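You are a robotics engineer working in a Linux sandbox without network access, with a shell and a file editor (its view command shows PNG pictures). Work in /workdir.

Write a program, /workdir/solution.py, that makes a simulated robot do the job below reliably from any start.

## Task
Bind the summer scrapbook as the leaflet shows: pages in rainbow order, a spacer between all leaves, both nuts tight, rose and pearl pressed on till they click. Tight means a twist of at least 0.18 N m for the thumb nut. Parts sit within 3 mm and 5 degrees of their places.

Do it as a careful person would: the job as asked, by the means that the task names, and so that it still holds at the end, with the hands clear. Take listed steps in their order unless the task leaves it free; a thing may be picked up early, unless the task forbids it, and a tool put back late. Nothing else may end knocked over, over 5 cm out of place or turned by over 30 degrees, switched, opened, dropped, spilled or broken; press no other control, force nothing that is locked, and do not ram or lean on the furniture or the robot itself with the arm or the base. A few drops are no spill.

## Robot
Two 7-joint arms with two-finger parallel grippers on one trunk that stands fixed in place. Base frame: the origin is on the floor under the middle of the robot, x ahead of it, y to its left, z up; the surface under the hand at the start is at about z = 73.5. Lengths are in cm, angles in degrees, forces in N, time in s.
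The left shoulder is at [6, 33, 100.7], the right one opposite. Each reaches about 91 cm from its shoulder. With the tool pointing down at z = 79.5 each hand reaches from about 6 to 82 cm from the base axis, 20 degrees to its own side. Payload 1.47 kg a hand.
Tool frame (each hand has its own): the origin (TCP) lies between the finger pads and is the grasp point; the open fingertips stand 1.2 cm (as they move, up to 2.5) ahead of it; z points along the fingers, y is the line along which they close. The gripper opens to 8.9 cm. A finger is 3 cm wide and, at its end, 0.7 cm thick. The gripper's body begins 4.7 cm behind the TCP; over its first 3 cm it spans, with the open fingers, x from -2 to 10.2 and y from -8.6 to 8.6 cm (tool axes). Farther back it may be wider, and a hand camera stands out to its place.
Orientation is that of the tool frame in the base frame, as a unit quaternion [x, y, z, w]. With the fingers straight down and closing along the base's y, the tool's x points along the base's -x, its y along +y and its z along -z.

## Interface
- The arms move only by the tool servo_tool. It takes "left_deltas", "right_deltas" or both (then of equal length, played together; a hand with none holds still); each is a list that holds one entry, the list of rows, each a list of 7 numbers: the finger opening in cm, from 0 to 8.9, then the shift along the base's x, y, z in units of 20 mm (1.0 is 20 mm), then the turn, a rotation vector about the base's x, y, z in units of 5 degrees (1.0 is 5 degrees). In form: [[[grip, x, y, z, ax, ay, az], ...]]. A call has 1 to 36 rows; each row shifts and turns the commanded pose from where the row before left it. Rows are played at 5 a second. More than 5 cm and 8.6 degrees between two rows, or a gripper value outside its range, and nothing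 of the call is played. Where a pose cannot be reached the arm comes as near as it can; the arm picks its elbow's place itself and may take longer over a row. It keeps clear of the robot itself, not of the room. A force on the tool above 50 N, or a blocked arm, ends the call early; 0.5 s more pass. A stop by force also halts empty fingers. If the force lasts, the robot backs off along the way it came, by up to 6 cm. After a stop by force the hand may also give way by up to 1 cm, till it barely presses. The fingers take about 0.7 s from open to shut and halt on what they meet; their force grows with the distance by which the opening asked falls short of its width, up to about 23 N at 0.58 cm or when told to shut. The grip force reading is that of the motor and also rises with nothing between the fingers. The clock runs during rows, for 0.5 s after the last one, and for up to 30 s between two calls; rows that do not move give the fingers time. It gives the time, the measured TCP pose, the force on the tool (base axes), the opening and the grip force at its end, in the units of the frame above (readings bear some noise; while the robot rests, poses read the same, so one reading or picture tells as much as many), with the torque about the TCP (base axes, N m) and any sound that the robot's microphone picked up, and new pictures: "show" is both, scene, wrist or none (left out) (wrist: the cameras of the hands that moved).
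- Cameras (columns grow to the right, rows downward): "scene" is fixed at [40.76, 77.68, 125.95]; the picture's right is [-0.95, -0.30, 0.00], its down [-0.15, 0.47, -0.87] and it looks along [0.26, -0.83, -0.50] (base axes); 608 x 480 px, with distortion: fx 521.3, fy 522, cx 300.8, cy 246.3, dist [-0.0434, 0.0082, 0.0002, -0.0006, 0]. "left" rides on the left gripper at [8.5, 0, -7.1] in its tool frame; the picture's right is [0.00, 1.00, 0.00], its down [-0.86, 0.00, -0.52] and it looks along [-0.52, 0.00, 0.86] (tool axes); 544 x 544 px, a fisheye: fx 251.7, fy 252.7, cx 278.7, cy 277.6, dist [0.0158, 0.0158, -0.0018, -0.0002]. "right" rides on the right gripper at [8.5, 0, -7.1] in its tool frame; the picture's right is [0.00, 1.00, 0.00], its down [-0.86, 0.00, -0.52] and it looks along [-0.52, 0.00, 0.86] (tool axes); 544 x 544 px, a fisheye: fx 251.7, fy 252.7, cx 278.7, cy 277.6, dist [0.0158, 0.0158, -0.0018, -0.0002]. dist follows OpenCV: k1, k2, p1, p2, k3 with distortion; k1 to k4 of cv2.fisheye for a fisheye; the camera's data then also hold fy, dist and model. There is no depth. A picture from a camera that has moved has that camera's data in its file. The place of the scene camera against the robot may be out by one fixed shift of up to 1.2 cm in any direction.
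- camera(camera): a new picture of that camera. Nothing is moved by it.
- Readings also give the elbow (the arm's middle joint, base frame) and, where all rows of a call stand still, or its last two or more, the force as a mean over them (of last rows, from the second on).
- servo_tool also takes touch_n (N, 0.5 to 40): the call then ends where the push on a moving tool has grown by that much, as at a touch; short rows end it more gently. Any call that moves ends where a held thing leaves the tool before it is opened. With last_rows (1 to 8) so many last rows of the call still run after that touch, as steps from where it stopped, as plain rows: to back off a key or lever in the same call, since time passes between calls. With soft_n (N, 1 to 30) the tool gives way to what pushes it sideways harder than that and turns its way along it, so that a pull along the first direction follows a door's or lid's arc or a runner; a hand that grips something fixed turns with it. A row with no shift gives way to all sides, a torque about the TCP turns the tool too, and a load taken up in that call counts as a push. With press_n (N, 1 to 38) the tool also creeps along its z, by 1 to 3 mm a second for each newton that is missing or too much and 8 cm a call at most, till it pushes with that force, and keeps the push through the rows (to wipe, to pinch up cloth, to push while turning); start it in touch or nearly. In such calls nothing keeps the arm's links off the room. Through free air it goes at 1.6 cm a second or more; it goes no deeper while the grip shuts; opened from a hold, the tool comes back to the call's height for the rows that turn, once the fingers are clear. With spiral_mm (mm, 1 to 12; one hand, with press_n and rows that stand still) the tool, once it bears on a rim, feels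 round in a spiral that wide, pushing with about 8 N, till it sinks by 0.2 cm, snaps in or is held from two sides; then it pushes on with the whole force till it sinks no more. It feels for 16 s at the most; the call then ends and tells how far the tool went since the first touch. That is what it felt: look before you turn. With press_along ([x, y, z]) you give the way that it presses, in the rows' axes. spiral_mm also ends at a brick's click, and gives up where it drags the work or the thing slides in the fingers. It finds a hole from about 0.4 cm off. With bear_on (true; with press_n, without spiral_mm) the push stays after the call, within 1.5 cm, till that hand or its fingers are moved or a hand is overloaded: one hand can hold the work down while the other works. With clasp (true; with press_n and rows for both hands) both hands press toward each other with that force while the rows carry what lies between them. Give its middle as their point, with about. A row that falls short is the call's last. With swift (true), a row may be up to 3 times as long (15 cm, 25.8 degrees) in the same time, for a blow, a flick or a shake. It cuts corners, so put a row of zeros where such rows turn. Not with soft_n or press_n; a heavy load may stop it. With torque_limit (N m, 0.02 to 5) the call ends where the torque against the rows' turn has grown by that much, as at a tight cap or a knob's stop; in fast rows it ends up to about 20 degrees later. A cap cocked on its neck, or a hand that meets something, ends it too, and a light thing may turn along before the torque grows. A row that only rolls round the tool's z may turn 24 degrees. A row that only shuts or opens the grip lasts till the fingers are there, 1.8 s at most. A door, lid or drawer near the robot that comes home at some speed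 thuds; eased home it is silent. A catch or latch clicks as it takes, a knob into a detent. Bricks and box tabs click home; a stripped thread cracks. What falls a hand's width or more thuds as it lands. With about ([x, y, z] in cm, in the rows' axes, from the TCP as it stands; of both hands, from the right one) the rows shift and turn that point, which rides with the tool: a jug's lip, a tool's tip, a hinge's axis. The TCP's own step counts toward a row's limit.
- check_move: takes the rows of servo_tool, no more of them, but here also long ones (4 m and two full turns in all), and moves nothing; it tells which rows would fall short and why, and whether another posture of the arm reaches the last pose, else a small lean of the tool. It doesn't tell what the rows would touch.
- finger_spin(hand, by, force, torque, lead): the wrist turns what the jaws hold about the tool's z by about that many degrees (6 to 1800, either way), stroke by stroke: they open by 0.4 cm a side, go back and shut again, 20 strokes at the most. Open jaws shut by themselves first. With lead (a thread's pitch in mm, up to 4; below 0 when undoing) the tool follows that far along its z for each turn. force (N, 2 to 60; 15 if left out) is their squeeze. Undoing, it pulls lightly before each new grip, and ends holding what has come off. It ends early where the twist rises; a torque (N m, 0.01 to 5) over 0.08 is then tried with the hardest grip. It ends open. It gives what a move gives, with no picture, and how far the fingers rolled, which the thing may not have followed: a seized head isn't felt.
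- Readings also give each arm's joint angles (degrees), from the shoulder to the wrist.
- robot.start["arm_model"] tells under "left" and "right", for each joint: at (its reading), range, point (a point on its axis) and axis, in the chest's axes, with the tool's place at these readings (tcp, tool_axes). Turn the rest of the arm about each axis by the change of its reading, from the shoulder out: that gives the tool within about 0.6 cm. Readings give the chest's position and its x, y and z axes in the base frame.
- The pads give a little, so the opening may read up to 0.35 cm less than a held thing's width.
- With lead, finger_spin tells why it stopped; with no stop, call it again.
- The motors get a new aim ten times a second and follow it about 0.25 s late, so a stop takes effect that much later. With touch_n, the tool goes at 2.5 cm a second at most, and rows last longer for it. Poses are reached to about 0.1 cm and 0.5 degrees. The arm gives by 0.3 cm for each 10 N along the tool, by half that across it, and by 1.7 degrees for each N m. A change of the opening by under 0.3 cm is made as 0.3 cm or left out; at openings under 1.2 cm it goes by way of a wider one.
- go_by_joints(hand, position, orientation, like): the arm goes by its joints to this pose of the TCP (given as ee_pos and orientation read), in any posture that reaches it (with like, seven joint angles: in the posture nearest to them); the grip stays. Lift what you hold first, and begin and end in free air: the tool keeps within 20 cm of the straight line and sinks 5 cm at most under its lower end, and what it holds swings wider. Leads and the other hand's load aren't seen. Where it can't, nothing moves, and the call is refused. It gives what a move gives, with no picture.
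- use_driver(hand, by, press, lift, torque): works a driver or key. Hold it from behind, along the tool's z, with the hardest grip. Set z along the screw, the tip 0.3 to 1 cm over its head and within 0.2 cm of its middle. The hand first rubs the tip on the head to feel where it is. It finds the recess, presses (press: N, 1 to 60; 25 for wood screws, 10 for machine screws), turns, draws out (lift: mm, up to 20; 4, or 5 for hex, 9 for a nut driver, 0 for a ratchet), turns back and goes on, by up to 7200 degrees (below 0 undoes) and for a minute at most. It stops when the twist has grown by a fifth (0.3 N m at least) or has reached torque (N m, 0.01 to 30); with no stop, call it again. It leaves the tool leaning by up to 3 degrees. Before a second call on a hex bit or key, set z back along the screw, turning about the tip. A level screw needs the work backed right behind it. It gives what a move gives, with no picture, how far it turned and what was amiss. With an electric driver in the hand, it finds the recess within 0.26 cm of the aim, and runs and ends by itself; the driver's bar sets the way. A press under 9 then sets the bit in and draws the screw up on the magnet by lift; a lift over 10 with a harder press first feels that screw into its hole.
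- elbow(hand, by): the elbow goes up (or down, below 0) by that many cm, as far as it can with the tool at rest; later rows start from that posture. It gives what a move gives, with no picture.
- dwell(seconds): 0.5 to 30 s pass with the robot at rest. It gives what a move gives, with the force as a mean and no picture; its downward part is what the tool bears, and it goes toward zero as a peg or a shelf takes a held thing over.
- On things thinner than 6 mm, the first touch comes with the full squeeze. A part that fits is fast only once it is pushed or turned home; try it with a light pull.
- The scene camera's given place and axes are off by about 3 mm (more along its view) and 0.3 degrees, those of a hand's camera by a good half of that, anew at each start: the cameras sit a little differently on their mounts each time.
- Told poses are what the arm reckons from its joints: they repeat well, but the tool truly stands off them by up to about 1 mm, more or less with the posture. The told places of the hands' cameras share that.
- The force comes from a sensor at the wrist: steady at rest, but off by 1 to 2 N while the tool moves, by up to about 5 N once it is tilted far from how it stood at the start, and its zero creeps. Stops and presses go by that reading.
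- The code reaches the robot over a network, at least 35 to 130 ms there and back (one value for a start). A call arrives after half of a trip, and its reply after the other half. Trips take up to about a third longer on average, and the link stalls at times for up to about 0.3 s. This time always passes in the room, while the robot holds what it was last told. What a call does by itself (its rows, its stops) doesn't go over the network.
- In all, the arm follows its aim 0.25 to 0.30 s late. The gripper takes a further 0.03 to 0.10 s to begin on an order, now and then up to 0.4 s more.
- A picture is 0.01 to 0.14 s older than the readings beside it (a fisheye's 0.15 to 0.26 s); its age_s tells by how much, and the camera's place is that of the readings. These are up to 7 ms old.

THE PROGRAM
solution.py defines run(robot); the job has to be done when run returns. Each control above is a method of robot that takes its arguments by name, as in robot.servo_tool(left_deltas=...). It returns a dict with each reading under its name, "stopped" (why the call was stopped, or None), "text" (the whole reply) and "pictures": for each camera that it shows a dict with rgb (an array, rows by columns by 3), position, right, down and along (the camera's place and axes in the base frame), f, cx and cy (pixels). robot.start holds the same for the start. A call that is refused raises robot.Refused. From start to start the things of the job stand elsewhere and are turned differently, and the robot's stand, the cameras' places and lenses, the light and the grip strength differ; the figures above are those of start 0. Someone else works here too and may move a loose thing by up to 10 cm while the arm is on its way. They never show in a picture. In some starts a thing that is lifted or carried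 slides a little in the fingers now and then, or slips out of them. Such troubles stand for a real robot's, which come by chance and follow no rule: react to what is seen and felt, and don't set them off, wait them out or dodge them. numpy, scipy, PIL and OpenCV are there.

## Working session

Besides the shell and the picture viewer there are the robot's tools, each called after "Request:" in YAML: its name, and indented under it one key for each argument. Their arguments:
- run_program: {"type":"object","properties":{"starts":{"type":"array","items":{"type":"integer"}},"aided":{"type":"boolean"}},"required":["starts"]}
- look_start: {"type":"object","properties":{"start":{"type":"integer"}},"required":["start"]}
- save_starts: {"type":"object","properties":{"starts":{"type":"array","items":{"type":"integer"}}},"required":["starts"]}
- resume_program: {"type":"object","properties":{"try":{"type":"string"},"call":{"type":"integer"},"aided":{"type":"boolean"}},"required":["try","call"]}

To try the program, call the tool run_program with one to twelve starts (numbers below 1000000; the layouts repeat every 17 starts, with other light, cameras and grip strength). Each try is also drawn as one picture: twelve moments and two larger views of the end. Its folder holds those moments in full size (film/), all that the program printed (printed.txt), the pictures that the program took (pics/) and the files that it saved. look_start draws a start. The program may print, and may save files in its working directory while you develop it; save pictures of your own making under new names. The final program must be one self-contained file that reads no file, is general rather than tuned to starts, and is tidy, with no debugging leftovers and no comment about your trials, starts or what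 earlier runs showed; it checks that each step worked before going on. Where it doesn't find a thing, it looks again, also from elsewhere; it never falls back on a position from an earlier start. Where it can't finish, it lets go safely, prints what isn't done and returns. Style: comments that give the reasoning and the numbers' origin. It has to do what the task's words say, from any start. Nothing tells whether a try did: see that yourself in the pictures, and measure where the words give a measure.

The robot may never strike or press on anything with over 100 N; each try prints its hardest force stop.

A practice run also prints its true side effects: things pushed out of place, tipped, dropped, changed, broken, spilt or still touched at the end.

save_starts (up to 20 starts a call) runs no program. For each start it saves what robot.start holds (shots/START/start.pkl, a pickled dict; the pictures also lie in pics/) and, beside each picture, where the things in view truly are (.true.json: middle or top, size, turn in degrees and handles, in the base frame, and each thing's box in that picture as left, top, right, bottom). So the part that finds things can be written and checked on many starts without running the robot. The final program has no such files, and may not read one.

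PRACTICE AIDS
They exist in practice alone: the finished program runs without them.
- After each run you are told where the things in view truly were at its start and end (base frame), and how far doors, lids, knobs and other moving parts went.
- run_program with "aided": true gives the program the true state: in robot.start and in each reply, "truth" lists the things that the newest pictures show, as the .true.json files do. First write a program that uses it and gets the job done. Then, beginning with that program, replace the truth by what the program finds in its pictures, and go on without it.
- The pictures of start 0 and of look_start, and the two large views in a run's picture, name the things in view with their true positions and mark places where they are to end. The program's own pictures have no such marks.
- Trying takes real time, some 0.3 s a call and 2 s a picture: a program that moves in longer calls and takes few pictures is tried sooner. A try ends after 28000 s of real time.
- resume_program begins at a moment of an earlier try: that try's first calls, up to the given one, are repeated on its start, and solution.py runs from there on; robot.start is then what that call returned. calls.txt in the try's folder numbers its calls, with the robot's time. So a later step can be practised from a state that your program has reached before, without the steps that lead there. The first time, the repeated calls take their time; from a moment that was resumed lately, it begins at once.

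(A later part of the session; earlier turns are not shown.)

Request:
run_program:
  starts: [59,60,61,65,66,67,72]

```text
start 59: the program ran to its end; ended at 1338 s after 684 calls; force stops 0; side effects: none; picture: runs/038_start59/film.png
truly, at the start (base frame, cm): spacer strip middle [67.5, 29.1, 75.5], turned -90.0 degrees; scrapbook page middle [53.5, 23.6, 75.7], turned -90.0 degrees; spacer strip middle [67.5, 25.5, 75.5], turned -90.0 degrees; scrapbook page middle [53.5, -25.4, 75.7], turned -90.0 degrees; spacer strip middle [67.5, 21.9, 75.5], turned -90.0 degrees; scrapbook page middle [53.5, 7.6, 75.7], turned -90.0 degrees; spacer strip middle [67.5, 18.3, 75.5], turned -90.0 degrees; scrapbook page middle [53.5, -41.4, 75.7], turned -90.0 degrees; spacer strip middle [67.5, -38.9, 75.5], turned -90.0 degrees; scrapbook page middle [53.0, -8.9, 75.7], turned -90.0 degrees; spacer strip middle [67.5, -42.5, 75.5], turned -90.0 degrees; scrapbook page middle [66.3, 7.6, 75.7], turned -90.0 degrees; spacer strip middle [67.5, -46.1, 75.5], turned -90.0 degrees; scrapbook front cover middle [66.3, -25.0, 75.9], turned -90.0 degrees; binding bar middle [67.5, -35.3, 75.4], turned -90.0 degrees; thumb nut middle [76.5, 21.5, 75.1], turned -90.0 degrees
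truly, at the end (base frame, cm): scrapbook page middle [66.4, -8.8, 75.8], turned -90.0 degrees; scrapbook page middle [66.3, -8.8, 76.6], turned -90.0 degrees; scrapbook page middle [66.3, -8.8, 77.4], turned -90.0 degrees; scrapbook page middle [66.4, -8.8, 78.2], turned -90.0 degrees; scrapbook page middle [66.4, -8.8, 79.0], turned -90.0 degrees; scrapbook page middle [66.4, -8.8, 79.9], turned -90.0 degrees; scrapbook front cover middle [66.3, -8.4, 80.9], turned -90.0 degrees; binding bar middle [66.3, -2.9, 80.6], turned -90.0 degrees; thumb nut middle [69.3, -2.9, 81.5], turned -111.0 degrees; thumb nut middle [63.3, -2.9, 81.5], turned -133.0 degrees; rose stud middle [63.5, -8.0, 81.4], turned -115.0 degrees; pearl stud middle [63.5, -12.3, 81.6], turned -21.0 degrees; blue shorts middle [64.7, 53.4, 76.7], its own corners (two of the hem, then the upper outer ends) [[60.2, 54.8, 73.6], [61.5, 42.1, 73.6], [72.4, 41.7, 74.1], [74.8, 54.7, 73.8]], the middle of its top edge [67.3, 45.7, 73.6], 19% lying open
1338 The scrapbook is bound.

start 60: the program ran to its end; ended at 1422 s after 742 calls; force stops 0; side effects: none; picture: runs/038_start60/film.png
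truly, at the start (base frame, cm): spacer strip middle [67.5, 24.1, 75.5], turned -90.0 degrees; scrapbook page middle [53.5, 18.6, 75.7], turned -90.0 degrees; spacer strip middle [67.5, 20.5, 75.5], turned -90.0 degrees; scrapbook page middle [53.5, -30.4, 75.7], turned -90.0 degrees; spacer strip middle [67.5, 16.9, 75.5], turned -90.0 degrees; scrapbook page middle [53.5, 2.6, 75.7], turned -90.0 degrees; spacer strip middle [67.5, 13.3, 75.5], turned -90.0 degrees; scrapbook page middle [53.5, -46.4, 75.7], turned -90.0 degrees; spacer strip middle [67.5, -43.9, 75.5], turned -90.0 degrees; scrapbook page middle [53.0, -13.9, 75.7], turned -90.0 degrees; spacer strip middle [67.5, -47.5, 75.5], turned -90.0 degrees; scrapbook page middle [66.3, 2.6, 75.7], turned -90.0 degrees; spacer strip middle [67.5, -51.1, 75.5], turned -90.0 degrees; scrapbook front cover middle [66.3, -30.0, 75.9], turned -90.0 degrees; binding bar middle [67.5, -40.3, 75.4], turned -90.0 degrees; thumb nut middle [75.1, 17.0, 75.1], turned 47.0 degrees
truly, at the end (base frame, cm): scrapbook page middle [66.4, -13.8, 75.8], turned -90.0 degrees; scrapbook page middle [66.4, -13.8, 76.6], turned -90.0 degrees; scrapbook page middle [66.4, -13.8, 77.4], turned -90.0 degrees; scrapbook page middle [66.4, -13.8, 78.2], turned -90.0 degrees; scrapbook page middle [66.3, -13.8, 79.0], turned -90.0 degrees; scrapbook page middle [66.3, -13.8, 79.9], turned -90.0 degrees; scrapbook front cover middle [66.4, -13.3, 80.9], turned -90.0 degrees; binding bar middle [66.3, -7.8, 80.6], turned -90.0 degrees; thumb nut middle [69.4, -7.9, 81.5], turned -14.0 degrees; thumb nut middle [63.4, -7.9, 81.5], turned -177.0 degrees; rose stud middle [63.6, -12.9, 81.4], turned 23.0 degrees; pearl stud middle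 [63.6, -17.3, 81.6], turned 45.0 degrees; blue shorts middle [64.7, 48.4, 76.7], its own corners (two of the hem, then the upper outer ends) [[60.2, 49.8, 73.6], [61.5, 37.1, 73.6], [72.4, 36.7, 74.1], [74.8, 49.7, 73.8]], the middle of its top edge [67.3, 40.7, 73.6], 19% lying open
243 the right hand did not arrive: stopped in row 9 (right hand): the held thing left the tool; the commanded pose is now the measured one
1288 the rose has moved
1422 The scrapbook is bound.

start 61: the program ran to its end; ended at 1365 s after 721 calls; force stops 0; side effects: none; picture: runs/038_start61/film.png
truly, at the start (base frame, cm): spacer strip middle [72.5, 29.1, 75.5], turned -90.0 degrees; scrapbook page middle [58.5, 23.6, 75.7], turned -90.0 degrees; spacer strip middle [72.5, 25.5, 75.5], turned -90.0 degrees; scrapbook page middle [58.5, -25.4, 75.7], turned -90.0 degrees; spacer strip middle [72.5, 21.9, 75.5], turned -90.0 degrees; scrapbook page middle [58.5, 7.6, 75.7], turned -90.0 degrees; spacer strip middle [72.5, 18.3, 75.5], turned -90.0 degrees; scrapbook page middle [58.5, -41.4, 75.7], turned -90.0 degrees; spacer strip middle [72.5, -38.9, 75.5], turned -90.0 degrees; scrapbook page middle [58.0, -8.9, 75.7], turned -90.0 degrees; spacer strip middle [72.5, -42.5, 75.5], turned -90.0 degrees; scrapbook page middle [71.3, 7.6, 75.7], turned -90.0 degrees; spacer strip middle [72.5, -46.1, 75.5], turned -90.0 degrees; scrapbook front cover middle [71.3, -25.0, 75.9], turned -90.0 degrees; binding bar middle [72.5, -35.3, 75.4], turned -90.0 degrees; thumb nut middle [83.4, 20.9, 75.1], turned 59.0 degrees
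truly, at the end (base frame, cm): scrapbook page middle [71.4, -8.8, 75.8], turned -90.0 degrees; scrapbook page middle [71.4, -8.8, 76.6], turned -90.0 degrees; scrapbook page middle [71.4, -8.8, 77.4], turned -90.0 degrees; scrapbook page middle [71.4, -8.8, 78.2], turned -90.0 degrees; scrapbook page middle [71.4, -8.8, 79.0], turned -90.0 degrees; scrapbook page middle [71.4, -8.8, 79.9], turned -90.0 degrees; scrapbook front cover middle [71.3, -8.4, 80.9], turned -90.0 degrees; binding bar middle [71.3, -2.9, 80.6], turned -90.0 degrees; thumb nut middle [74.3, -2.9, 81.5], turned -2.0 degrees; thumb nut middle [68.3, -2.9, 81.5], turned -159.0 degrees; rose stud middle [68.5, -8.0, 81.4], turned 133.0 degrees; pearl stud middle [68.6, -12.4, 81.6], turned 142.0 degrees; blue shorts middle [69.7, 53.4, 76.7], its own corners (two of the hem, then the upper outer ends) [[65.2, 54.8, 73.6], [66.5, 42.1, 73.6], [77.4, 41.7, 74.1], [79.8, 54.7, 73.8]], the middle of its top edge [72.3, 45.7, 73.6], 19% lying open
482 the right hand did not arrive: stopped in row 7 (right hand): the held thing left the tool; the commanded pose is now the measured one
1366 The scrapbook is bound.

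start 65: the program ran to its end; ended at 1471 s after 764 calls; force stops 0; side effects: none; picture: runs/038_start65/film.png
truly, at the start (base frame, cm): spacer strip middle [67.5, 29.1, 75.5], turned -90.0 degrees; scrapbook page middle [53.5, 23.6, 75.7], turned -90.0 degrees; spacer strip middle [67.5, 25.5, 75.5], turned -90.0 degrees; scrapbook page middle [53.5, -25.4, 75.7], turned -90.0 degrees; spacer strip middle [67.5, 21.9, 75.5], turned -90.0 degrees; scrapbook page middle [53.5, 7.6, 75.7], turned -90.0 degrees; spacer strip middle [67.5, 18.3, 75.5], turned -90.0 degrees; scrapbook page middle [53.5, -41.4, 75.7], turned -90.0 degrees; spacer strip middle [67.5, -38.9, 75.5], turned -90.0 degrees; scrapbook page middle [53.0, -8.9, 75.7], turned -90.0 degrees; spacer strip middle [67.5, -42.5, 75.5], turned -90.0 degrees; scrapbook page middle [66.3, 7.6, 75.7], turned -90.0 degrees; spacer strip middle [67.5, -46.1, 75.5], turned -90.0 degrees; scrapbook front cover middle [66.3, -25.0, 75.9], turned -90.0 degrees; binding bar middle [67.5, -35.3, 75.4], turned -90.0 degrees; thumb nut middle [76.5, 21.5, 75.1], turned -90.0 degrees
truly, at the end (base frame, cm): scrapbook page middle [66.4, -8.8, 75.8], turned -90.0 degrees; scrapbook page middle [66.4, -8.8, 76.6], turned -90.0 degrees; scrapbook page middle [66.3, -8.8, 77.4], turned -90.0 degrees; scrapbook page middle [66.4, -8.8, 78.2], turned -90.0 degrees; scrapbook page middle [66.4, -8.8, 79.0], turned -90.0 degrees; scrapbook page middle [66.3, -8.8, 79.9], turned -90.0 degrees; scrapbook front cover middle [66.3, -8.4, 80.9], turned -90.0 degrees; binding bar middle [66.3, -2.9, 80.6], turned -90.0 degrees; thumb nut middle [69.3, -2.9, 81.5], turned -101.0 degrees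; thumb nut middle [63.3, -3.0, 81.5], turned -9.0 degrees; rose stud middle [63.5, -8.0, 81.4], turned -21.0 degrees; pearl stud middle [63.5, -12.4, 81.6], turned -52.0 degrees; blue shorts middle [64.7, 53.4, 76.7], its own corners (two of the hem, then the upper outer ends) [[60.2, 54.8, 73.6], [61.5, 42.1, 73.6], [72.4, 41.7, 74.1], [74.8, 54.7, 73.8]], the middle of its top edge [67.3, 45.7, 73.6], 19% lying open
631 the right hand did not arrive: stopped in row 5 (right hand): the held thing left the tool; the commanded pose is now the measured one
656 the right hand did not arrive: stopped in row 6 (right hand): the held thing left the tool; the commanded pose is now the measured one
1412 the right hand did not arrive: stopped in row 14 (right hand): the held thing left the tool; the commanded pose is now the measured one
1471 The scrapbook is bound.

start 66: the program ran to its end; ended at 589 s after 294 calls; force stops 0; side effects: none; picture: runs/038_start66/film.png
truly, at the start (base frame, cm): spacer strip middle [67.5, 29.1, 75.5], turned -90.0 degrees; scrapbook page middle [53.5, 23.6, 75.7], turned -90.0 degrees; spacer strip middle [67.5, 25.5, 75.5], turned -90.0 degrees; scrapbook page middle [53.5, -25.4, 75.7], turned -90.0 degrees; spacer strip middle [67.5, 21.9, 75.5], turned -90.0 degrees; scrapbook page middle [53.5, 7.6, 75.7], turned -90.0 degrees; spacer strip middle [67.5, 18.3, 75.5], turned -90.0 degrees; scrapbook page middle [53.5, -41.4, 75.7], turned -90.0 degrees; spacer strip middle [67.5, -38.9, 75.5], turned -90.0 degrees; scrapbook page middle [53.0, -8.9, 75.7], turned -90.0 degrees; spacer strip middle [67.5, -42.5, 75.5], turned -90.0 degrees; scrapbook page middle [66.3, 7.6, 75.7], turned -90.0 degrees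; spacer strip middle [67.5, -46.1, 75.5], turned -90.0 degrees; scrapbook front cover middle [66.3, -25.0, 75.9], turned -90.0 degrees; binding bar middle [67.5, -35.3, 75.4], turned -90.0 degrees; thumb nut middle [76.5, 21.5, 75.1], turned -90.0 degrees
truly, at the end (base frame, cm): scrapbook page middle [66.3, -9.0, 75.8], turned -90.0 degrees; scrapbook page middle [66.3, -8.9, 76.6], turned -90.0 degrees; scrapbook page middle [66.4, -8.9, 77.4], turned -90.0 degrees; spacer strip middle [66.3, -3.0, 77.5], turned -90.0 degrees; scrapbook page middle [66.4, -9.0, 78.2], turned -90.0 degrees; scrapbook page middle [66.3, -8.9, 79.0], turned -90.0 degrees; spacer strip middle [66.3, -3.0, 79.1], turned -90.0 degrees; scrapbook page middle [66.4, 8.0, 75.7], turned -89.0 degrees; spacer strip middle [67.5, -46.1, 75.5], turned -90.0 degrees; scrapbook front cover middle [66.3, -25.0, 75.9], turned -90.0 degrees; binding bar middle [67.5, -35.3, 75.4], turned -90.0 degrees; thumb nut middle [76.5, 21.5, 75.1], turned -90.0 degrees; thumb nut middle [76.5, 16.5, 75.1], turned -90.0 degrees; rose stud middle [81.0, -31.6, 74.2], turned -20.0 degrees; pearl stud middle [77.5, -44.5, 75.1], turned 171.0 degrees; blue shorts middle [64.7, 53.4, 76.7], its own corners (two of the hem, then the upper outer ends) [[60.2, 54.8, 73.6], [61.5, 42.1, 73.6], [72.4, 41.7, 74.1], [74.8, 54.7, 73.8]], the middle of its top edge [67.3, 45.7, 73.6], 19% lying open
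579 the fingers missed the violet page
583 the right hand did not arrive: it fell short
589 Not done: put on the violet page, put on the spacer, put on the front cover, put on the binding bar, put on the thumb nut, put on the thumb nut, tighten the thumb nut, tighten the thumb nut, put on the rose, press home the rose, put on the pearl, press home the pearl.

start 67: the program ran to its end; ended at 1692 s after 868 calls; force stops 0; side effects: none; picture: runs/038_start67/film.png
truly, at the start (base frame, cm): spacer strip middle [72.5, 29.1, 75.5], turned -90.0 degrees; scrapbook page middle [58.5, 23.6, 75.7], turned -90.0 degrees; spacer strip middle [72.5, 25.5, 75.5], turned -90.0 degrees; scrapbook page middle [58.5, -25.4, 75.7], turned -90.0 degrees; spacer strip middle [72.5, 21.9, 75.5], turned -90.0 degrees; scrapbook page middle [58.5, 7.6, 75.7], turned -90.0 degrees; spacer strip middle [72.5, 18.3, 75.5], turned -90.0 degrees; scrapbook page middle [58.5, -41.4, 75.7], turned -90.0 degrees; spacer strip middle [72.5, -38.9, 75.5], turned -90.0 degrees; scrapbook page middle [58.0, -8.9, 75.7], turned -90.0 degrees; spacer strip middle [72.5, -42.5, 75.5], turned -90.0 degrees; scrapbook page middle [71.3, 7.6, 75.7], turned -90.0 degrees; spacer strip middle [72.5, -46.1, 75.5], turned -90.0 degrees; scrapbook front cover middle [71.3, -25.0, 75.9], turned -90.0 degrees; binding bar middle [72.5, -35.3, 75.4], turned -90.0 degrees; thumb nut middle [81.5, 21.5, 75.1], turned -90.0 degrees
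truly, at the end (base frame, cm): scrapbook page middle [71.4, -8.9, 75.8], turned -90.0 degrees; scrapbook page middle [71.4, -8.9, 76.6], turned -90.0 degrees; scrapbook page middle [71.4, -8.8, 77.4], turned -90.0 degrees; scrapbook page middle [71.4, -8.8, 78.2], turned -90.0 degrees; scrapbook page middle [71.3, -8.8, 79.0], turned -90.0 degrees; scrapbook page middle [71.3, -8.8, 79.9], turned -90.0 degrees; scrapbook front cover middle [71.3, -8.4, 80.9], turned -90.0 degrees; binding bar middle [71.3, -2.9, 80.6], turned -90.0 degrees; thumb nut middle [74.4, -2.9, 81.5], turned -179.0 degrees; thumb nut middle [68.4, -2.9, 81.5], turned -169.0 degrees; rose stud middle [68.5, -7.9, 81.4], turned 123.0 degrees; pearl stud middle [61.5, -13.7, 75.1], turned 121.0 degrees; blue shorts middle [69.7, 53.4, 76.7], its own corners (two of the hem, then the upper outer ends) [[65.2, 54.8, 73.6], [66.5, 42.1, 73.6], [77.4, 41.7, 74.1], [79.8, 54.7, 73.8]], the middle of its top edge [72.3, 45.7, 73.6], 19% lying open
153 the right hand did not arrive: stopped in row 6 (right hand): the held thing left the tool; the commanded pose is now the measured one
1410 the right hand did not arrive: stopped in row 14 (right hand): the held thing left the tool; the commanded pose is now the measured one
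1444 the fingers do not get down beside the pearl
1469 the fingers do not get down beside the pearl
1493 the fingers do not get down beside the pearl
1540 the fingers do not get down beside the pearl
1566 the fingers do not get down beside the pearl
1591 the fingers do not get down beside the pearl
1638 the fingers do not get down beside the pearl
1663 the fingers do not get down beside the pearl
1688 the fingers do not get down beside the pearl
1688 the pearl could not be put in its place
1692 Not done: put on the pearl, press home the pearl.

start 72: the program ran to its end; ended at 1448 s after 745 calls; force stops 0; side effects: none; picture: runs/038_start72/film.png
truly, at the start (base frame, cm): spacer strip middle [67.5, 34.1, 75.5], turned -90.0 degrees; scrapbook page middle [53.5, 28.6, 75.7], turned -90.0 degrees; spacer strip middle [67.5, 30.5, 75.5], turned -90.0 degrees; scrapbook page middle [53.5, -20.4, 75.7], turned -90.0 degrees; spacer strip middle [67.5, 26.9, 75.5], turned -90.0 degrees; scrapbook page middle [53.5, 12.6, 75.7], turned -90.0 degrees; spacer strip middle [67.5, 23.3, 75.5], turned -90.0 degrees; scrapbook page middle [53.5, -36.4, 75.7], turned -90.0 degrees; spacer strip middle [67.5, -33.9, 75.5], turned -90.0 degrees; scrapbook page middle [53.0, -3.9, 75.7], turned -90.0 degrees; spacer strip middle [67.5, -37.5, 75.5], turned -90.0 degrees; scrapbook page middle [66.3, 12.6, 75.7], turned -90.0 degrees; spacer strip middle [67.5, -41.1, 75.5], turned -90.0 degrees; scrapbook front cover middle [66.3, -20.0, 75.9], turned -90.0 degrees; binding bar middle [67.5, -30.3, 75.4], turned -90.0 degrees; thumb nut middle [76.0, 27.4, 75.1], turned 61.0 degrees
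truly, at the end (base frame, cm): spacer strip middle [66.3, 2.0, 75.1], turned -90.0 degrees; scrapbook page middle [66.4, -3.9, 75.8], turned -90.0 degrees; scrapbook page middle [66.3, -3.9, 76.6], turned -90.0 degrees; scrapbook page middle [66.4, -3.8, 77.4], turned -90.0 degrees; scrapbook page middle [66.4, -3.9, 78.2], turned -90.0 degrees; scrapbook page middle [66.4, -3.9, 79.0], turned -90.0 degrees; scrapbook page middle [66.3, -3.9, 79.9], turned -90.0 degrees; scrapbook front cover middle [66.3, -3.4, 80.9], turned -90.0 degrees; binding bar middle [66.3, 2.1, 80.6], turned -90.0 degrees; thumb nut middle [69.4, 2.0, 81.5], turned 37.0 degrees; thumb nut middle [63.4, 2.0, 81.5], turned -36.0 degrees; rose stud middle [63.5, -3.0, 81.4], turned -178.0 degrees; pearl stud middle [63.5, -7.4, 81.6], turned 110.0 degrees; blue shorts middle [64.7, 58.4, 76.7], its own corners (two of the hem, then the upper outer ends) [[60.2, 59.8, 73.6], [61.5, 47.1, 73.6], [72.4, 46.6, 74.1], [74.8, 59.7, 73.8]], the middle of its top edge [67.3, 50.7, 73.6], 19% lying open
395 the right hand did not arrive: stopped in row 7 (right hand): the held thing left the tool; the commanded pose is now the measured one
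1287 the right hand did not arrive: stopped in row 7 (right hand): the held thing left the tool; the commanded pose is now the measured one
1448 The scrapbook is bound.
```

```bash
cd /workdir; ls runs | tail -12; wc -l dev/src/*; cat dev/ev.sh dev/lg.sh dev/build.sh; ls runs/038_start66 | head -20
```

```text
037_start53
037_start55
037_start56
037_start57
037_start58
038_start59
038_start60
038_start61
038_start65
038_start66
038_start67
038_start72
   11 dev/src/05_head.py
  116 dev/src/10_geometry.py
   40 dev/src/15_gripper.py
  228 dev/src/20_parts.py
  341 dev/src/30_vision.py
  128 dev/src/40_arm.py
  216 dev/src/50_bench.py
  165 dev/src/60_hold.py
  159 dev/src/65_pick.py
  139 dev/src/70_bind.py
  111 dev/src/75_fasten.py
   24 dev/src/85_run.py
 1678 total
#!/bin/bash
# events of a run: ev.sh run t0 t1
W=${W:-190} /workdir/dev/lg.sh "$1" ${2:-0} ${3:-9999} "=====| hold |identify|PRINT|RELEASE|TOUCH|WORKED|snap|${4:-ZZZ}" | grep -v "arm_for_lead" | sed -E 's/ [0-9.]+s$//; s/(direct|righting)_hold<fetch/\1/; s/identify ([a-z ]+) \[([0-9]+),[^]]*\]/id \1 v\2/'
#!/bin/bash
# lg.sh run from_t to_t [grep]
awk -v a=$2 -v b=$3 '$1>=a && $1<=b' /workdir/runs/$1/log.txt | grep -v "look v\|send_home" | grep -E "${4:-.}" | sed -E 's/STOP stopped in row [0-9]+ \([a-z]+ hand\): the (.{14}).*/STOP \1/; s/ e\[[^]]*\]\[[^]]*\]//; s/ +/ /g; s/\[ /[/g' | cut -c1-${W:-175}
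#!/bin/bash
# build.sh [pure | extra files...]
cd /workdir
if [ "$1" = pure ]; then cat dev/src/*.py > solution.py; else cat dev/src/*.py dev/hooks.py "$@" > solution.py; fi
python -m py_compile solution.py && rm -rf __pycache__ && wc -l solution.py
calls.txt
film
film.png
log.txt
pics
printed.txt
sightings.pkl
solution.py
state_0.pkl
state_1.pkl
state_10.pkl
state_11.pkl
state_2.pkl
state_3.pkl
state_4.pkl
state_5.pkl
state_6.pkl
state_7.pkl
state_8.pkl
state_9.pkl
```

```bash
cd /workdir/dev; cat src/05_head* src/10_geometry* src/15_gripper* src/20_parts*
```

```text
"""Binds the summer scrapbook.

Onto the back cover's two posts go a spacer and a page in turn, red to violet, then a last spacer,
the front cover, the binding bar and the two thumb nuts. The nuts are turned tight, and the rose
and the pearl are pressed onto the cover's pegs until they click.

Everything is found with the hand cameras, by fitting the parts' known outlines to the pictures.
Each part is looked at once more in its seat before the next is fetched. One that was moved or has
slipped out of the fingers is searched for, stood upright if need be, and taken again.
"""

import collections
import contextlib
import copy
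import functools
import itertools

import cv2
import numpy as np
from scipy.spatial.transform import Rotation

# ---------------------------------------------------------------------------
# Geometry. Poses are 4 x 4 matrices; lengths are in cm, angles in degrees.
# ---------------------------------------------------------------------------

UP = np.array([0.0, 0.0, 1.0])


def norm(v):
    return float(np.linalg.norm(v))


def unit(v):
    v = np.asarray(v, float)
    return v / (np.linalg.norm(v, axis=-1, keepdims=True) + 1e-12)


def turn(vector):
    """The rotation matrix of a rotation vector."""
    return Rotation.from_rotvec(np.asarray(vector, float), degrees=True).as_matrix()


def turn_vector(matrix):
    return Rotation.from_matrix(matrix).as_rotvec(degrees=True)


def turn_between(a, b):
    """The shortest rotation vector that takes direction a to direction b."""
    axis = np.cross(a, b)
    return unit(axis) * np.degrees(np.arctan2(norm(axis), np.dot(a, b)))


def pose(position=(0, 0, 0), axes=np.eye(3)):
    result = np.eye(4)
    result[:3, :3], result[:3, 3] = axes, position
    return result


def inverse(frame):
    return pose(-frame[:3, :3].T @ frame[:3, 3], frame[:3, :3].T)


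def apply(frame, points):
    return np.asarray(points, float) @ frame[:3, :3].T + frame[:3, 3]


def shifted(frame, shift):
    return pose(frame[:3, 3] + shift, frame[:3, :3])


def at_height(frame, z):
    return shifted(frame, UP * (z - frame[2, 3]))


def nudged(frame, step):
    """The frame shifted by step[:3] and turned about its own origin by step[3:6]."""
    return pose(frame[:3, 3] + step[:3], turn(step[3:6]) @ frame[:3, :3])


def spun(frame, angle):
    """The frame turned about its own z."""
    return frame @ pose(axes=turn(angle * UP))


def difference(a, b):
    """The step that nudges frame a to frame b."""
    return np.append(b[:3, 3] - a[:3, 3], turn_vector(b[:3, :3] @ a[:3, :3].T))


def tilt_of(frame):
    return float(np.degrees(np.arccos(np.clip(frame[2, 2], -1, 1))))


def levelled(frame):
    return pose(frame[:3, 3], turn(turn_between(frame[:3, 2], UP)) @ frame[:3, :3])


def yaw_of(frame):
    return float(np.degrees(np.arctan2(frame[1, 0], frame[0, 0])))


def wrapped(angle):
    return (angle + 180) % 360 - 180


def apart(a, b):
    """The distance between two frames as seen from above."""
    return norm(a[:2, 3] - b[:2, 3])


def circle(count):
    angle = np.arange(count) * 2 * np.pi / count
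    return np.stack([np.cos(angle), np.sin(angle), 0 * angle], 1)


def box_points(xs, ys, zs, step):
    """A grid of points that fills a box, its corners included."""
    spans = [np.linspace(a, b, int(np.ceil(abs(b - a) / step)) + 1) for a, b in (xs, ys, zs)]
    return np.stack(np.meshgrid(*spans), -1).reshape(-1, 3)


def within(points, box):
    """Which points lie inside a box, given by its x, y and z ranges."""
    low, high = np.transpose(box)
    return ((points > low) & (points < high)).all(-1)


# ---------------------------------------------------------------------------
# The gripper. Its heading is the compass direction of the tool's x, the camera's side.
# ---------------------------------------------------------------------------

WIDEST = 8.9
FINGER_HALF_WIDTH = 1.5
# Boxes (x, y, z ranges in the tool's frame) round the gripper's body, the camera on its stalk and the wrist.
WRIST_BOXES = [((-2, 2.1), (-8.6, 8.6), (-14, -4.7)), ((2, 10.5), (-3, 3), (-14, -4.7)),
               ((-5, 5), (-5, 5), (-30, -12))]
WRIST_CORNERS = np.vstack([box_points(*box, 20) for box in WRIST_BOXES])
STEEPEST = 55  # the tool's largest tilt; beyond it the wrist comes down on the table


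def finger_reach(gap):
    """How far the fingertips stand ahead of the TCP: they swing on 5.5 cm links."""
    return np.sqrt(5.5 ** 2 - ((gap - 1.75) / 2) ** 2) - 3.0


def gripper_boxes(gap):
    """Boxes round the palm and round each finger's tip, shank and links."""
    tip, half = finger_reach(gap), gap / 2
    boxes = [((-2, 2.1), (-9, 9), (-5.2, -4.6))]
    for side in (-1, 1):
        boxes += [((-1.6, 1.6), sorted((side * (half - 0.1), side * (half + 1.0))), (tip - 2, tip + 0.1)),
                  ((-1.6, 1.6), sorted((side * (half - 0.1), side * (half + 1.7))), (tip - 4, tip - 1.4)),
                  ((-1.9, 1.9), sorted((side * (half - 0.1), side * (half + 4.5))), (-5, tip - 3.8))]
    return boxes


def facing(heading, lean=0.0):
    """Tool axes with the fingers down, their tips leaning toward the heading."""
    return turn(UP * heading) @ turn([0, -lean, 0]) @ np.diag([1.0, -1.0, -1.0])


def attitude(tool):
    """The tool's lean (a level rotation vector, x and y) and its heading."""
    lean = turn_between(-UP, tool[:3, 2])
    return np.array([lean[0], lean[1], yaw_of(turn(-lean) @ tool[:3, :3])])


# ---------------------------------------------------------------------------
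# The kit. Sizes were measured on the parts with the hand cameras.
# ---------------------------------------------------------------------------

POST_SPAN = 6.0      # between the two posts, and between the holes of every flat part
HOLE_RADIUS = 0.32
POST_RADIUS = 0.26
POST_HEIGHT = 7.05   # over the back cover's face
THREAD_LENGTH = 1.2  # the thinner end of a post; the shaft under it makes a ledge
TABLE_Z = 73.5       # as given; heights are measured from here on
MAT_Z = TABLE_Z + 0.9
MAT_EDGE = 13.0      # from the book's middle line to the mat's far edge
TIP_CLEARANCE = 0.08  # of the fingertips over whatever lies under the faces that they hold

# Colours as (ln R/G, ln B/G) against the grey mat, which cancels light and colour cast; then how
# much each varies in strength (with gloss and shade) and in hue.
PAINTS = {
    "red": (0.78, -0.05, 0.25, 0.085), "orange": (0.43, -0.51, 0.20, 0.075),
    "yellow": (0.12, -0.57, 0.20, 0.075), "green": (-0.35, -0.48, 0.20, 0.075),
    "blue": (-0.24, 0.30, 0.14, 0.06), "violet": (0.20, 0.31, 0.14, 0.06),
    "teal": (-0.23, -0.05, 0.095, 0.05), "tan": (0.25, -0.31, 0.075, 0.06),
    "brass": (0.21, -0.77, 0.22, 0.10), "rose": (0.52, 0.115, 0.15, 0.08),
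    "pearl": (0.07, -0.155, 0.055, 0.04), "white": (0.05, -0.06, 0.055, 0.04),
}


def likeness(tint, paint):
    """How well tints (two colour ratios and the brightness against the mat) suit a paint, 0 to 1."""
    *target, strength, hue = PAINTS[paint]
    # Shade washes a colour out, to half its strength at half the mat's brightness.
    along, miss = unit(target), tint[..., :2] / np.clip(1.07 + 0.7 * tint[..., 2:], 0.5, 1) - target
    like = np.exp(-0.5 * ((miss @ along / strength) ** 2 + (miss @ [-along[1], along[0]] / hue) ** 2))
    if paint in ("white", "pearl"):
        like = like * np.clip((tint[..., 2] - 0.1) / 0.25, 0, 1)
    return like


def rectangle_edges(xs, ys, z, spare):
    """Points and outward normals along a rectangle, leaving out `spare` at the corners."""
    points, normals = [], []
    for end, sign in ((0, -1), (1, 1)):
        along_y = box_points((xs[end],) * 2, (ys[0] + spare, ys[1] - spare), (z, z), 0.25)
        along_x = box_points((xs[0] + spare, xs[1] - spare), (ys[end],) * 2, (z, z), 0.25)
        points += [along_y, along_x]
        normals += [np.tile([sign, 0.0, 0.0], (len(along_y), 1)), np.tile([0.0, sign, 0.0], (len(along_x), 1))]
    return np.vstack(points), np.vstack(normals)


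class Flat:
    """A strip or a leaf. Its origin lies on its upper face midway between the holes, x runs
    through the holes and y points to the spine. A leaf bears a raised block (photo or title)."""

    spreads = (1, 1, 1, 3, 3, 5)

    def __init__(self, name, paint, width, ys, thickness, block=None, corner=0.25):
        self.name, self.paint, self.thickness, self.block = name, paint, thickness, block
        self.xs, self.ys = (-width / 2, width / 2), ys
        self.zs = (-thickness, block[2] if block else 0.0)
        self.middle = np.array([0.0, np.mean(ys), 0.0])
        self.radius = norm([width / 2, (ys[1] - ys[0]) / 2])
        self.cloud = box_points(self.xs, ys, self.zs, 20)
        self.yaws = np.arange(0, 360 if block else 180, 5)
        rim = circle(20)
        self.rims = [(*rectangle_edges(self.xs, ys, 0, corner), thickness, paint)]
        self.halo = self.rims[0][0] + 0.6 * self.rims[0][1]
        self.rims += [(rim * HOLE_RADIUS + [x, 0, 0], -rim, 0.0, paint) for x in (-POST_SPAN / 2, POST_SPAN / 2)]
        if block:
            self.rims.append((*rectangle_edges(*block, 0.25), block[2], "white"))
        face = box_points((0.3 - width / 2, width / 2 - 0.3), (ys[0] + 0.3, ys[1] - 0.3), (0, 0), 0.5)
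        bare = np.hypot(abs(face[:, 0]) - POST_SPAN / 2, face[:, 1]) > 0.6
        if block:
            bare &= ((abs(face[:, 0] - np.mean(block[0])) > np.ptp(block[0]) / 2 + 0.5)
                     | (abs(face[:, 1] - np.mean(block[1])) > np.ptp(block[1]) / 2 + 0.5))
        self.face = face[bare]
        # Where it can be held: (lowest place of the fingertips, heading of the tool, width).
        # A leaf is wider than the jaws open, so it is held by its block.
        if block:
            spot = (np.mean(block[0]), np.mean(block[1]), TIP_CLEARANCE)
            self.holds = [(spot, heading, np.ptp(block[heading % 180 == 0])) for heading in (0, 90, 180, 270)]
        else:
            # The rounded fingertips ride over a strip unless they reach to its underside.
            self.holds = [((0, 0, -0.62), heading, np.ptp(ys)) for heading in (0, 180)]

    def on_posts(self):
        """The same part without its holes, which the posts hide."""
        part = copy.copy(self)
        part.rims = self.rims[:1] + self.rims[3:]
        return part

    def postures(self, frame):
        """The poses that a rough one may stand for: a leaf turned round, or a strip rolled."""
        centre = pose(self.middle)
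        others = ([0, 0, 90], [0, 0, 180], [0, 0, 270]) if self.block else ([60, 0, 0], [-60, 0, 0])
        return [frame] + [frame @ centre @ pose(axes=turn(other)) @ inverse(centre) for other in others]

    def outlines(self, eye):
        """The edges as seen from `eye`: points, tangents, outward normals, visible wall, paint."""
        elevation = unit(eye - self.middle)[2]
        # The holes and the block's border show only from well off the part's plane.
        for points, normals, wall, paint in self.rims[:1 if abs(elevation) < 0.4 else 3 if elevation < 0 else 4]:
            facing = np.sum((eye - points) * normals, 1) > 0
            yield points - self.thickness * UP * (elevation < 0), np.cross(UP, normals), normals, wall * facing, paint


def silhouette(points, eye, step):
    """The outline of a convex cloud as seen from `eye`: points, tangents and outward normals."""
    ahead = unit(points.mean(0) - eye)
    across = unit(np.cross(ahead, [0.83, 0.55, 0.09]))
    rays = points - eye
    flat = np.stack([rays @ across, rays @ np.cross(ahead, across)], 1) / (rays @ ahead)[:, None]
    order = cv2.convexHull((flat * 1000).astype(np.float32), returnPoints=False)[:, 0]
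    order = np.append(order, order[0])
    lengths = np.linalg.norm(np.diff(flat[order], axis=0), axis=1) * norm(points.mean(0) - eye)
    run = np.append(0, np.cumsum(lengths))
    stops = np.arange(0, run[-1], step)

    def along(s):
        return np.stack([np.interp(s % run[-1], run, points[order, i]) for i in range(3)], 1)

    outline = along(stops)
    tangents = unit(along(stops + step / 2) - along(stops - step / 2))
    normals = unit(np.cross(tangents, outline - eye))
    normals *= np.sign(np.sum(normals * (outline - points.mean(0)), 1))[:, None]
    return outline, tangents, normals


class Round:
    """A nut or an ornament; its origin is the middle of its foot. It is given by rings (radius,
    height): those of its body, of a band that stands out from the side, and of the edges on its
    two ends, where a bore's radius is below 0. Seen from above, all under `crown` is lost in shade."""

    block = None
    yaws = (0,)
    spreads = (1, 1, 0.5, 0.1, 0.1, 0.01)

    def __init__(self, name, paint, body, band=(), foot=(), top=(), crown=0.0):
        self.name, self.paint, self.foot, self.top, self.crown = name, paint, foot, top, crown
        self.radius = max(r for r, _ in body)
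        self.xs = self.ys = (-self.radius, self.radius)
        self.zs = (0.0, body[-1][1])
        self.middle = UP * self.zs[1] / 2
        self.solids = [np.vstack([circle(48) * r + UP * z for r, z in rings]) for rings in (body, band) if rings]
        self.cloud = np.vstack(self.solids)
        self.face = np.vstack([circle(12) * self.radius * k for k in (0.4, 0.7)]) + UP * 0.75 * self.zs[1]
        self.halo = circle(24) * (self.radius + 0.6) + self.middle
        self.holds = [((0, 0, 0.25), heading, 2 * self.radius) for heading in range(0, 360, 15)]

    def on_posts(self):
        return self

    def postures(self, frame):
        """Upright, leaning, on its side and upside down, which its colour alone does not tell apart."""
        tips = [[0, 0, 0], *(30 * circle(6)), *(90 * circle(10)), *(150 * circle(4)), [180, 0, 0]]
        return [pose(apply(frame, self.middle), turn(tip)) @ pose(-self.middle) for tip in tips]

    def outlines(self, eye):
        rim, elevation = circle(40), unit(eye - self.middle)[2]
        end = () if abs(elevation) < 0.35 else self.top if elevation > 0 else self.foot
        for radius, z in end:
            yield rim * radius + UP * z, np.cross(UP, rim), rim, np.zeros(len(rim)), self.paint
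        for solid in self.solids[:0 if end else 1 if abs(elevation) > 0.25 else 2]:
            points, tangents, normals = silhouette(solid[solid[:, 2] >= self.crown * (elevation > 0.6)], eye, 0.12)
            yield points, tangents, normals, np.zeros(len(points)), self.paint


class Posts:
    """What shows of the two posts over a stack that is `covered` high, in the back cover's frame."""

    def __init__(self, covered):
        self.covered, self.xs = covered, (-POST_SPAN / 2, POST_SPAN / 2)
        self.middle = UP * (covered + POST_HEIGHT) / 2
        rings = ((POST_RADIUS, covered - 1), (POST_RADIUS, POST_HEIGHT - 0.08), (POST_RADIUS - 0.07, POST_HEIGHT))
        self.cloud = np.vstack([circle(32) * r + UP * z for r, z in rings])

    def outlines(self, eye):
        for x in self.xs:
            points, tangents, normals = silhouette(self.cloud + [x, 0, 0], eye, 0.05)
            shows = points[:, 2] > self.covered + 0.2
            yield points[shows], tangents[shows], normals[shows], np.zeros(shows.sum()), "brass"


PHOTO = ((-2.6, 2.6), (-10.4, -3.4), 0.6)
BACK = Flat("back cover", "teal", 10.4, (-12.2, 1.2), 0.3, PHOTO).on_posts()
FRONT = Flat("front cover", "teal", 10.4, (-12.2, 1.2), 0.3, ((0.4, 4.0), (-10.3, -4.0), 0.6))
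PAGES = [Flat(paint + " page", paint, 9.8, (-11.5, 0.9), 0.2, PHOTO)
         for paint in ("red", "orange", "yellow", "green", "blue", "violet")]
SPACER = Flat("spacer", "tan", 9.2, (-0.8, 0.8), 0.6, corner=0.15)
BAR = Flat("binding bar", "brass", 9.2, (-0.8, 0.8), 0.4, corner=0.5)
NUT = Round("thumb nut", "brass", ((1.26, 0.3), (1.26, 1.4)), band=((0.66, 0), (0.66, 0.3)),
            foot=((1.26, 0.3), (-0.29, 0), (0.66, 0)), top=((1.26, 1.4), (-0.29, 1.4)))
ROSE = Round("rose", "rose", ((1.16, 0), (1.16, 0.7), (1.26, 1.15), (0.7, 1.55)), band=((1.16, 0), (1.16, 0.75)),
             foot=((1.16, 0), (-0.27, 0)))
PEARL = Round("pearl", "pearl", ((1.17, 0), (1.17, 0.9), (1.0, 1.25), (0.6, 1.48), (0.05, 1.58)),
              foot=((1.16, 0), (-0.27, 0)), crown=0.7)
PEG = Round("peg", "brass", ((0.2, 0), (0.2, 1.0)), top=((0.2, 1.0),))


class Seat:
    """Where a part belongs, in the back cover's frame, and how it may be turned there. The part
    meets the ends of its posts or its peg `entry` over that place and is safely on them at `safe`.
    The landmark, at its own place, is what shows best where they stand."""

    def __init__(self, shape, place, turns, entry, safe, landmark, landmark_place):
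        self.shape, self.place, self.turns, self.entry, self.safe = shape, pose(place), turns, entry, safe
        self.landmark, self.landmark_place = landmark, pose(landmark_place)


def leaflet_order():
    """The seats in the order of the leaflet's pictures, from the back cover up."""
    height, any_turn = 0.0, range(0, 360, 15)
    for shape in [part for leaf in PAGES + [FRONT] for part in (SPACER, leaf)] + [BAR]:
        entry = POST_HEIGHT - height
        # Safe is past the ledge; the fingertips reach under the thin bar, though, and stop it sooner.
        safe = 0.4 if shape is BAR else max(entry - THREAD_LENGTH - 0.4, 0.2)
        yield Seat(shape, (0, 0, height + shape.thickness), (0,) if shape.block else (0, 180),
                   entry, safe, Posts(height), (0, 0, 0))
        height += shape.thickness
    # A nut takes the thread with 0.35 cm of the post inside it. The first hides an end of the bar,
    # so it serves as the second's landmark itself.
    far, near = ((x, 0, POST_HEIGHT - 0.35) for x in (POST_SPAN / 2, -POST_SPAN / 2))
    yield Seat(NUT, far, any_turn, 0.45, 0.05, BAR.on_posts(), (0, 0, height))
    yield Seat(NUT, near, any_turn, 0.45, 0.05, NUT, far)
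    # The rose goes on the front cover's peg next to the spine, the pearl on the outer one.
    for shape, y in ((ROSE, -5.07), (PEARL, -9.42)):
        place = (-2.8, y, height - BAR.thickness)
        yield Seat(shape, place, any_turn, PEG.zs[1] + 0.3, 0.6, PEG, place)
```

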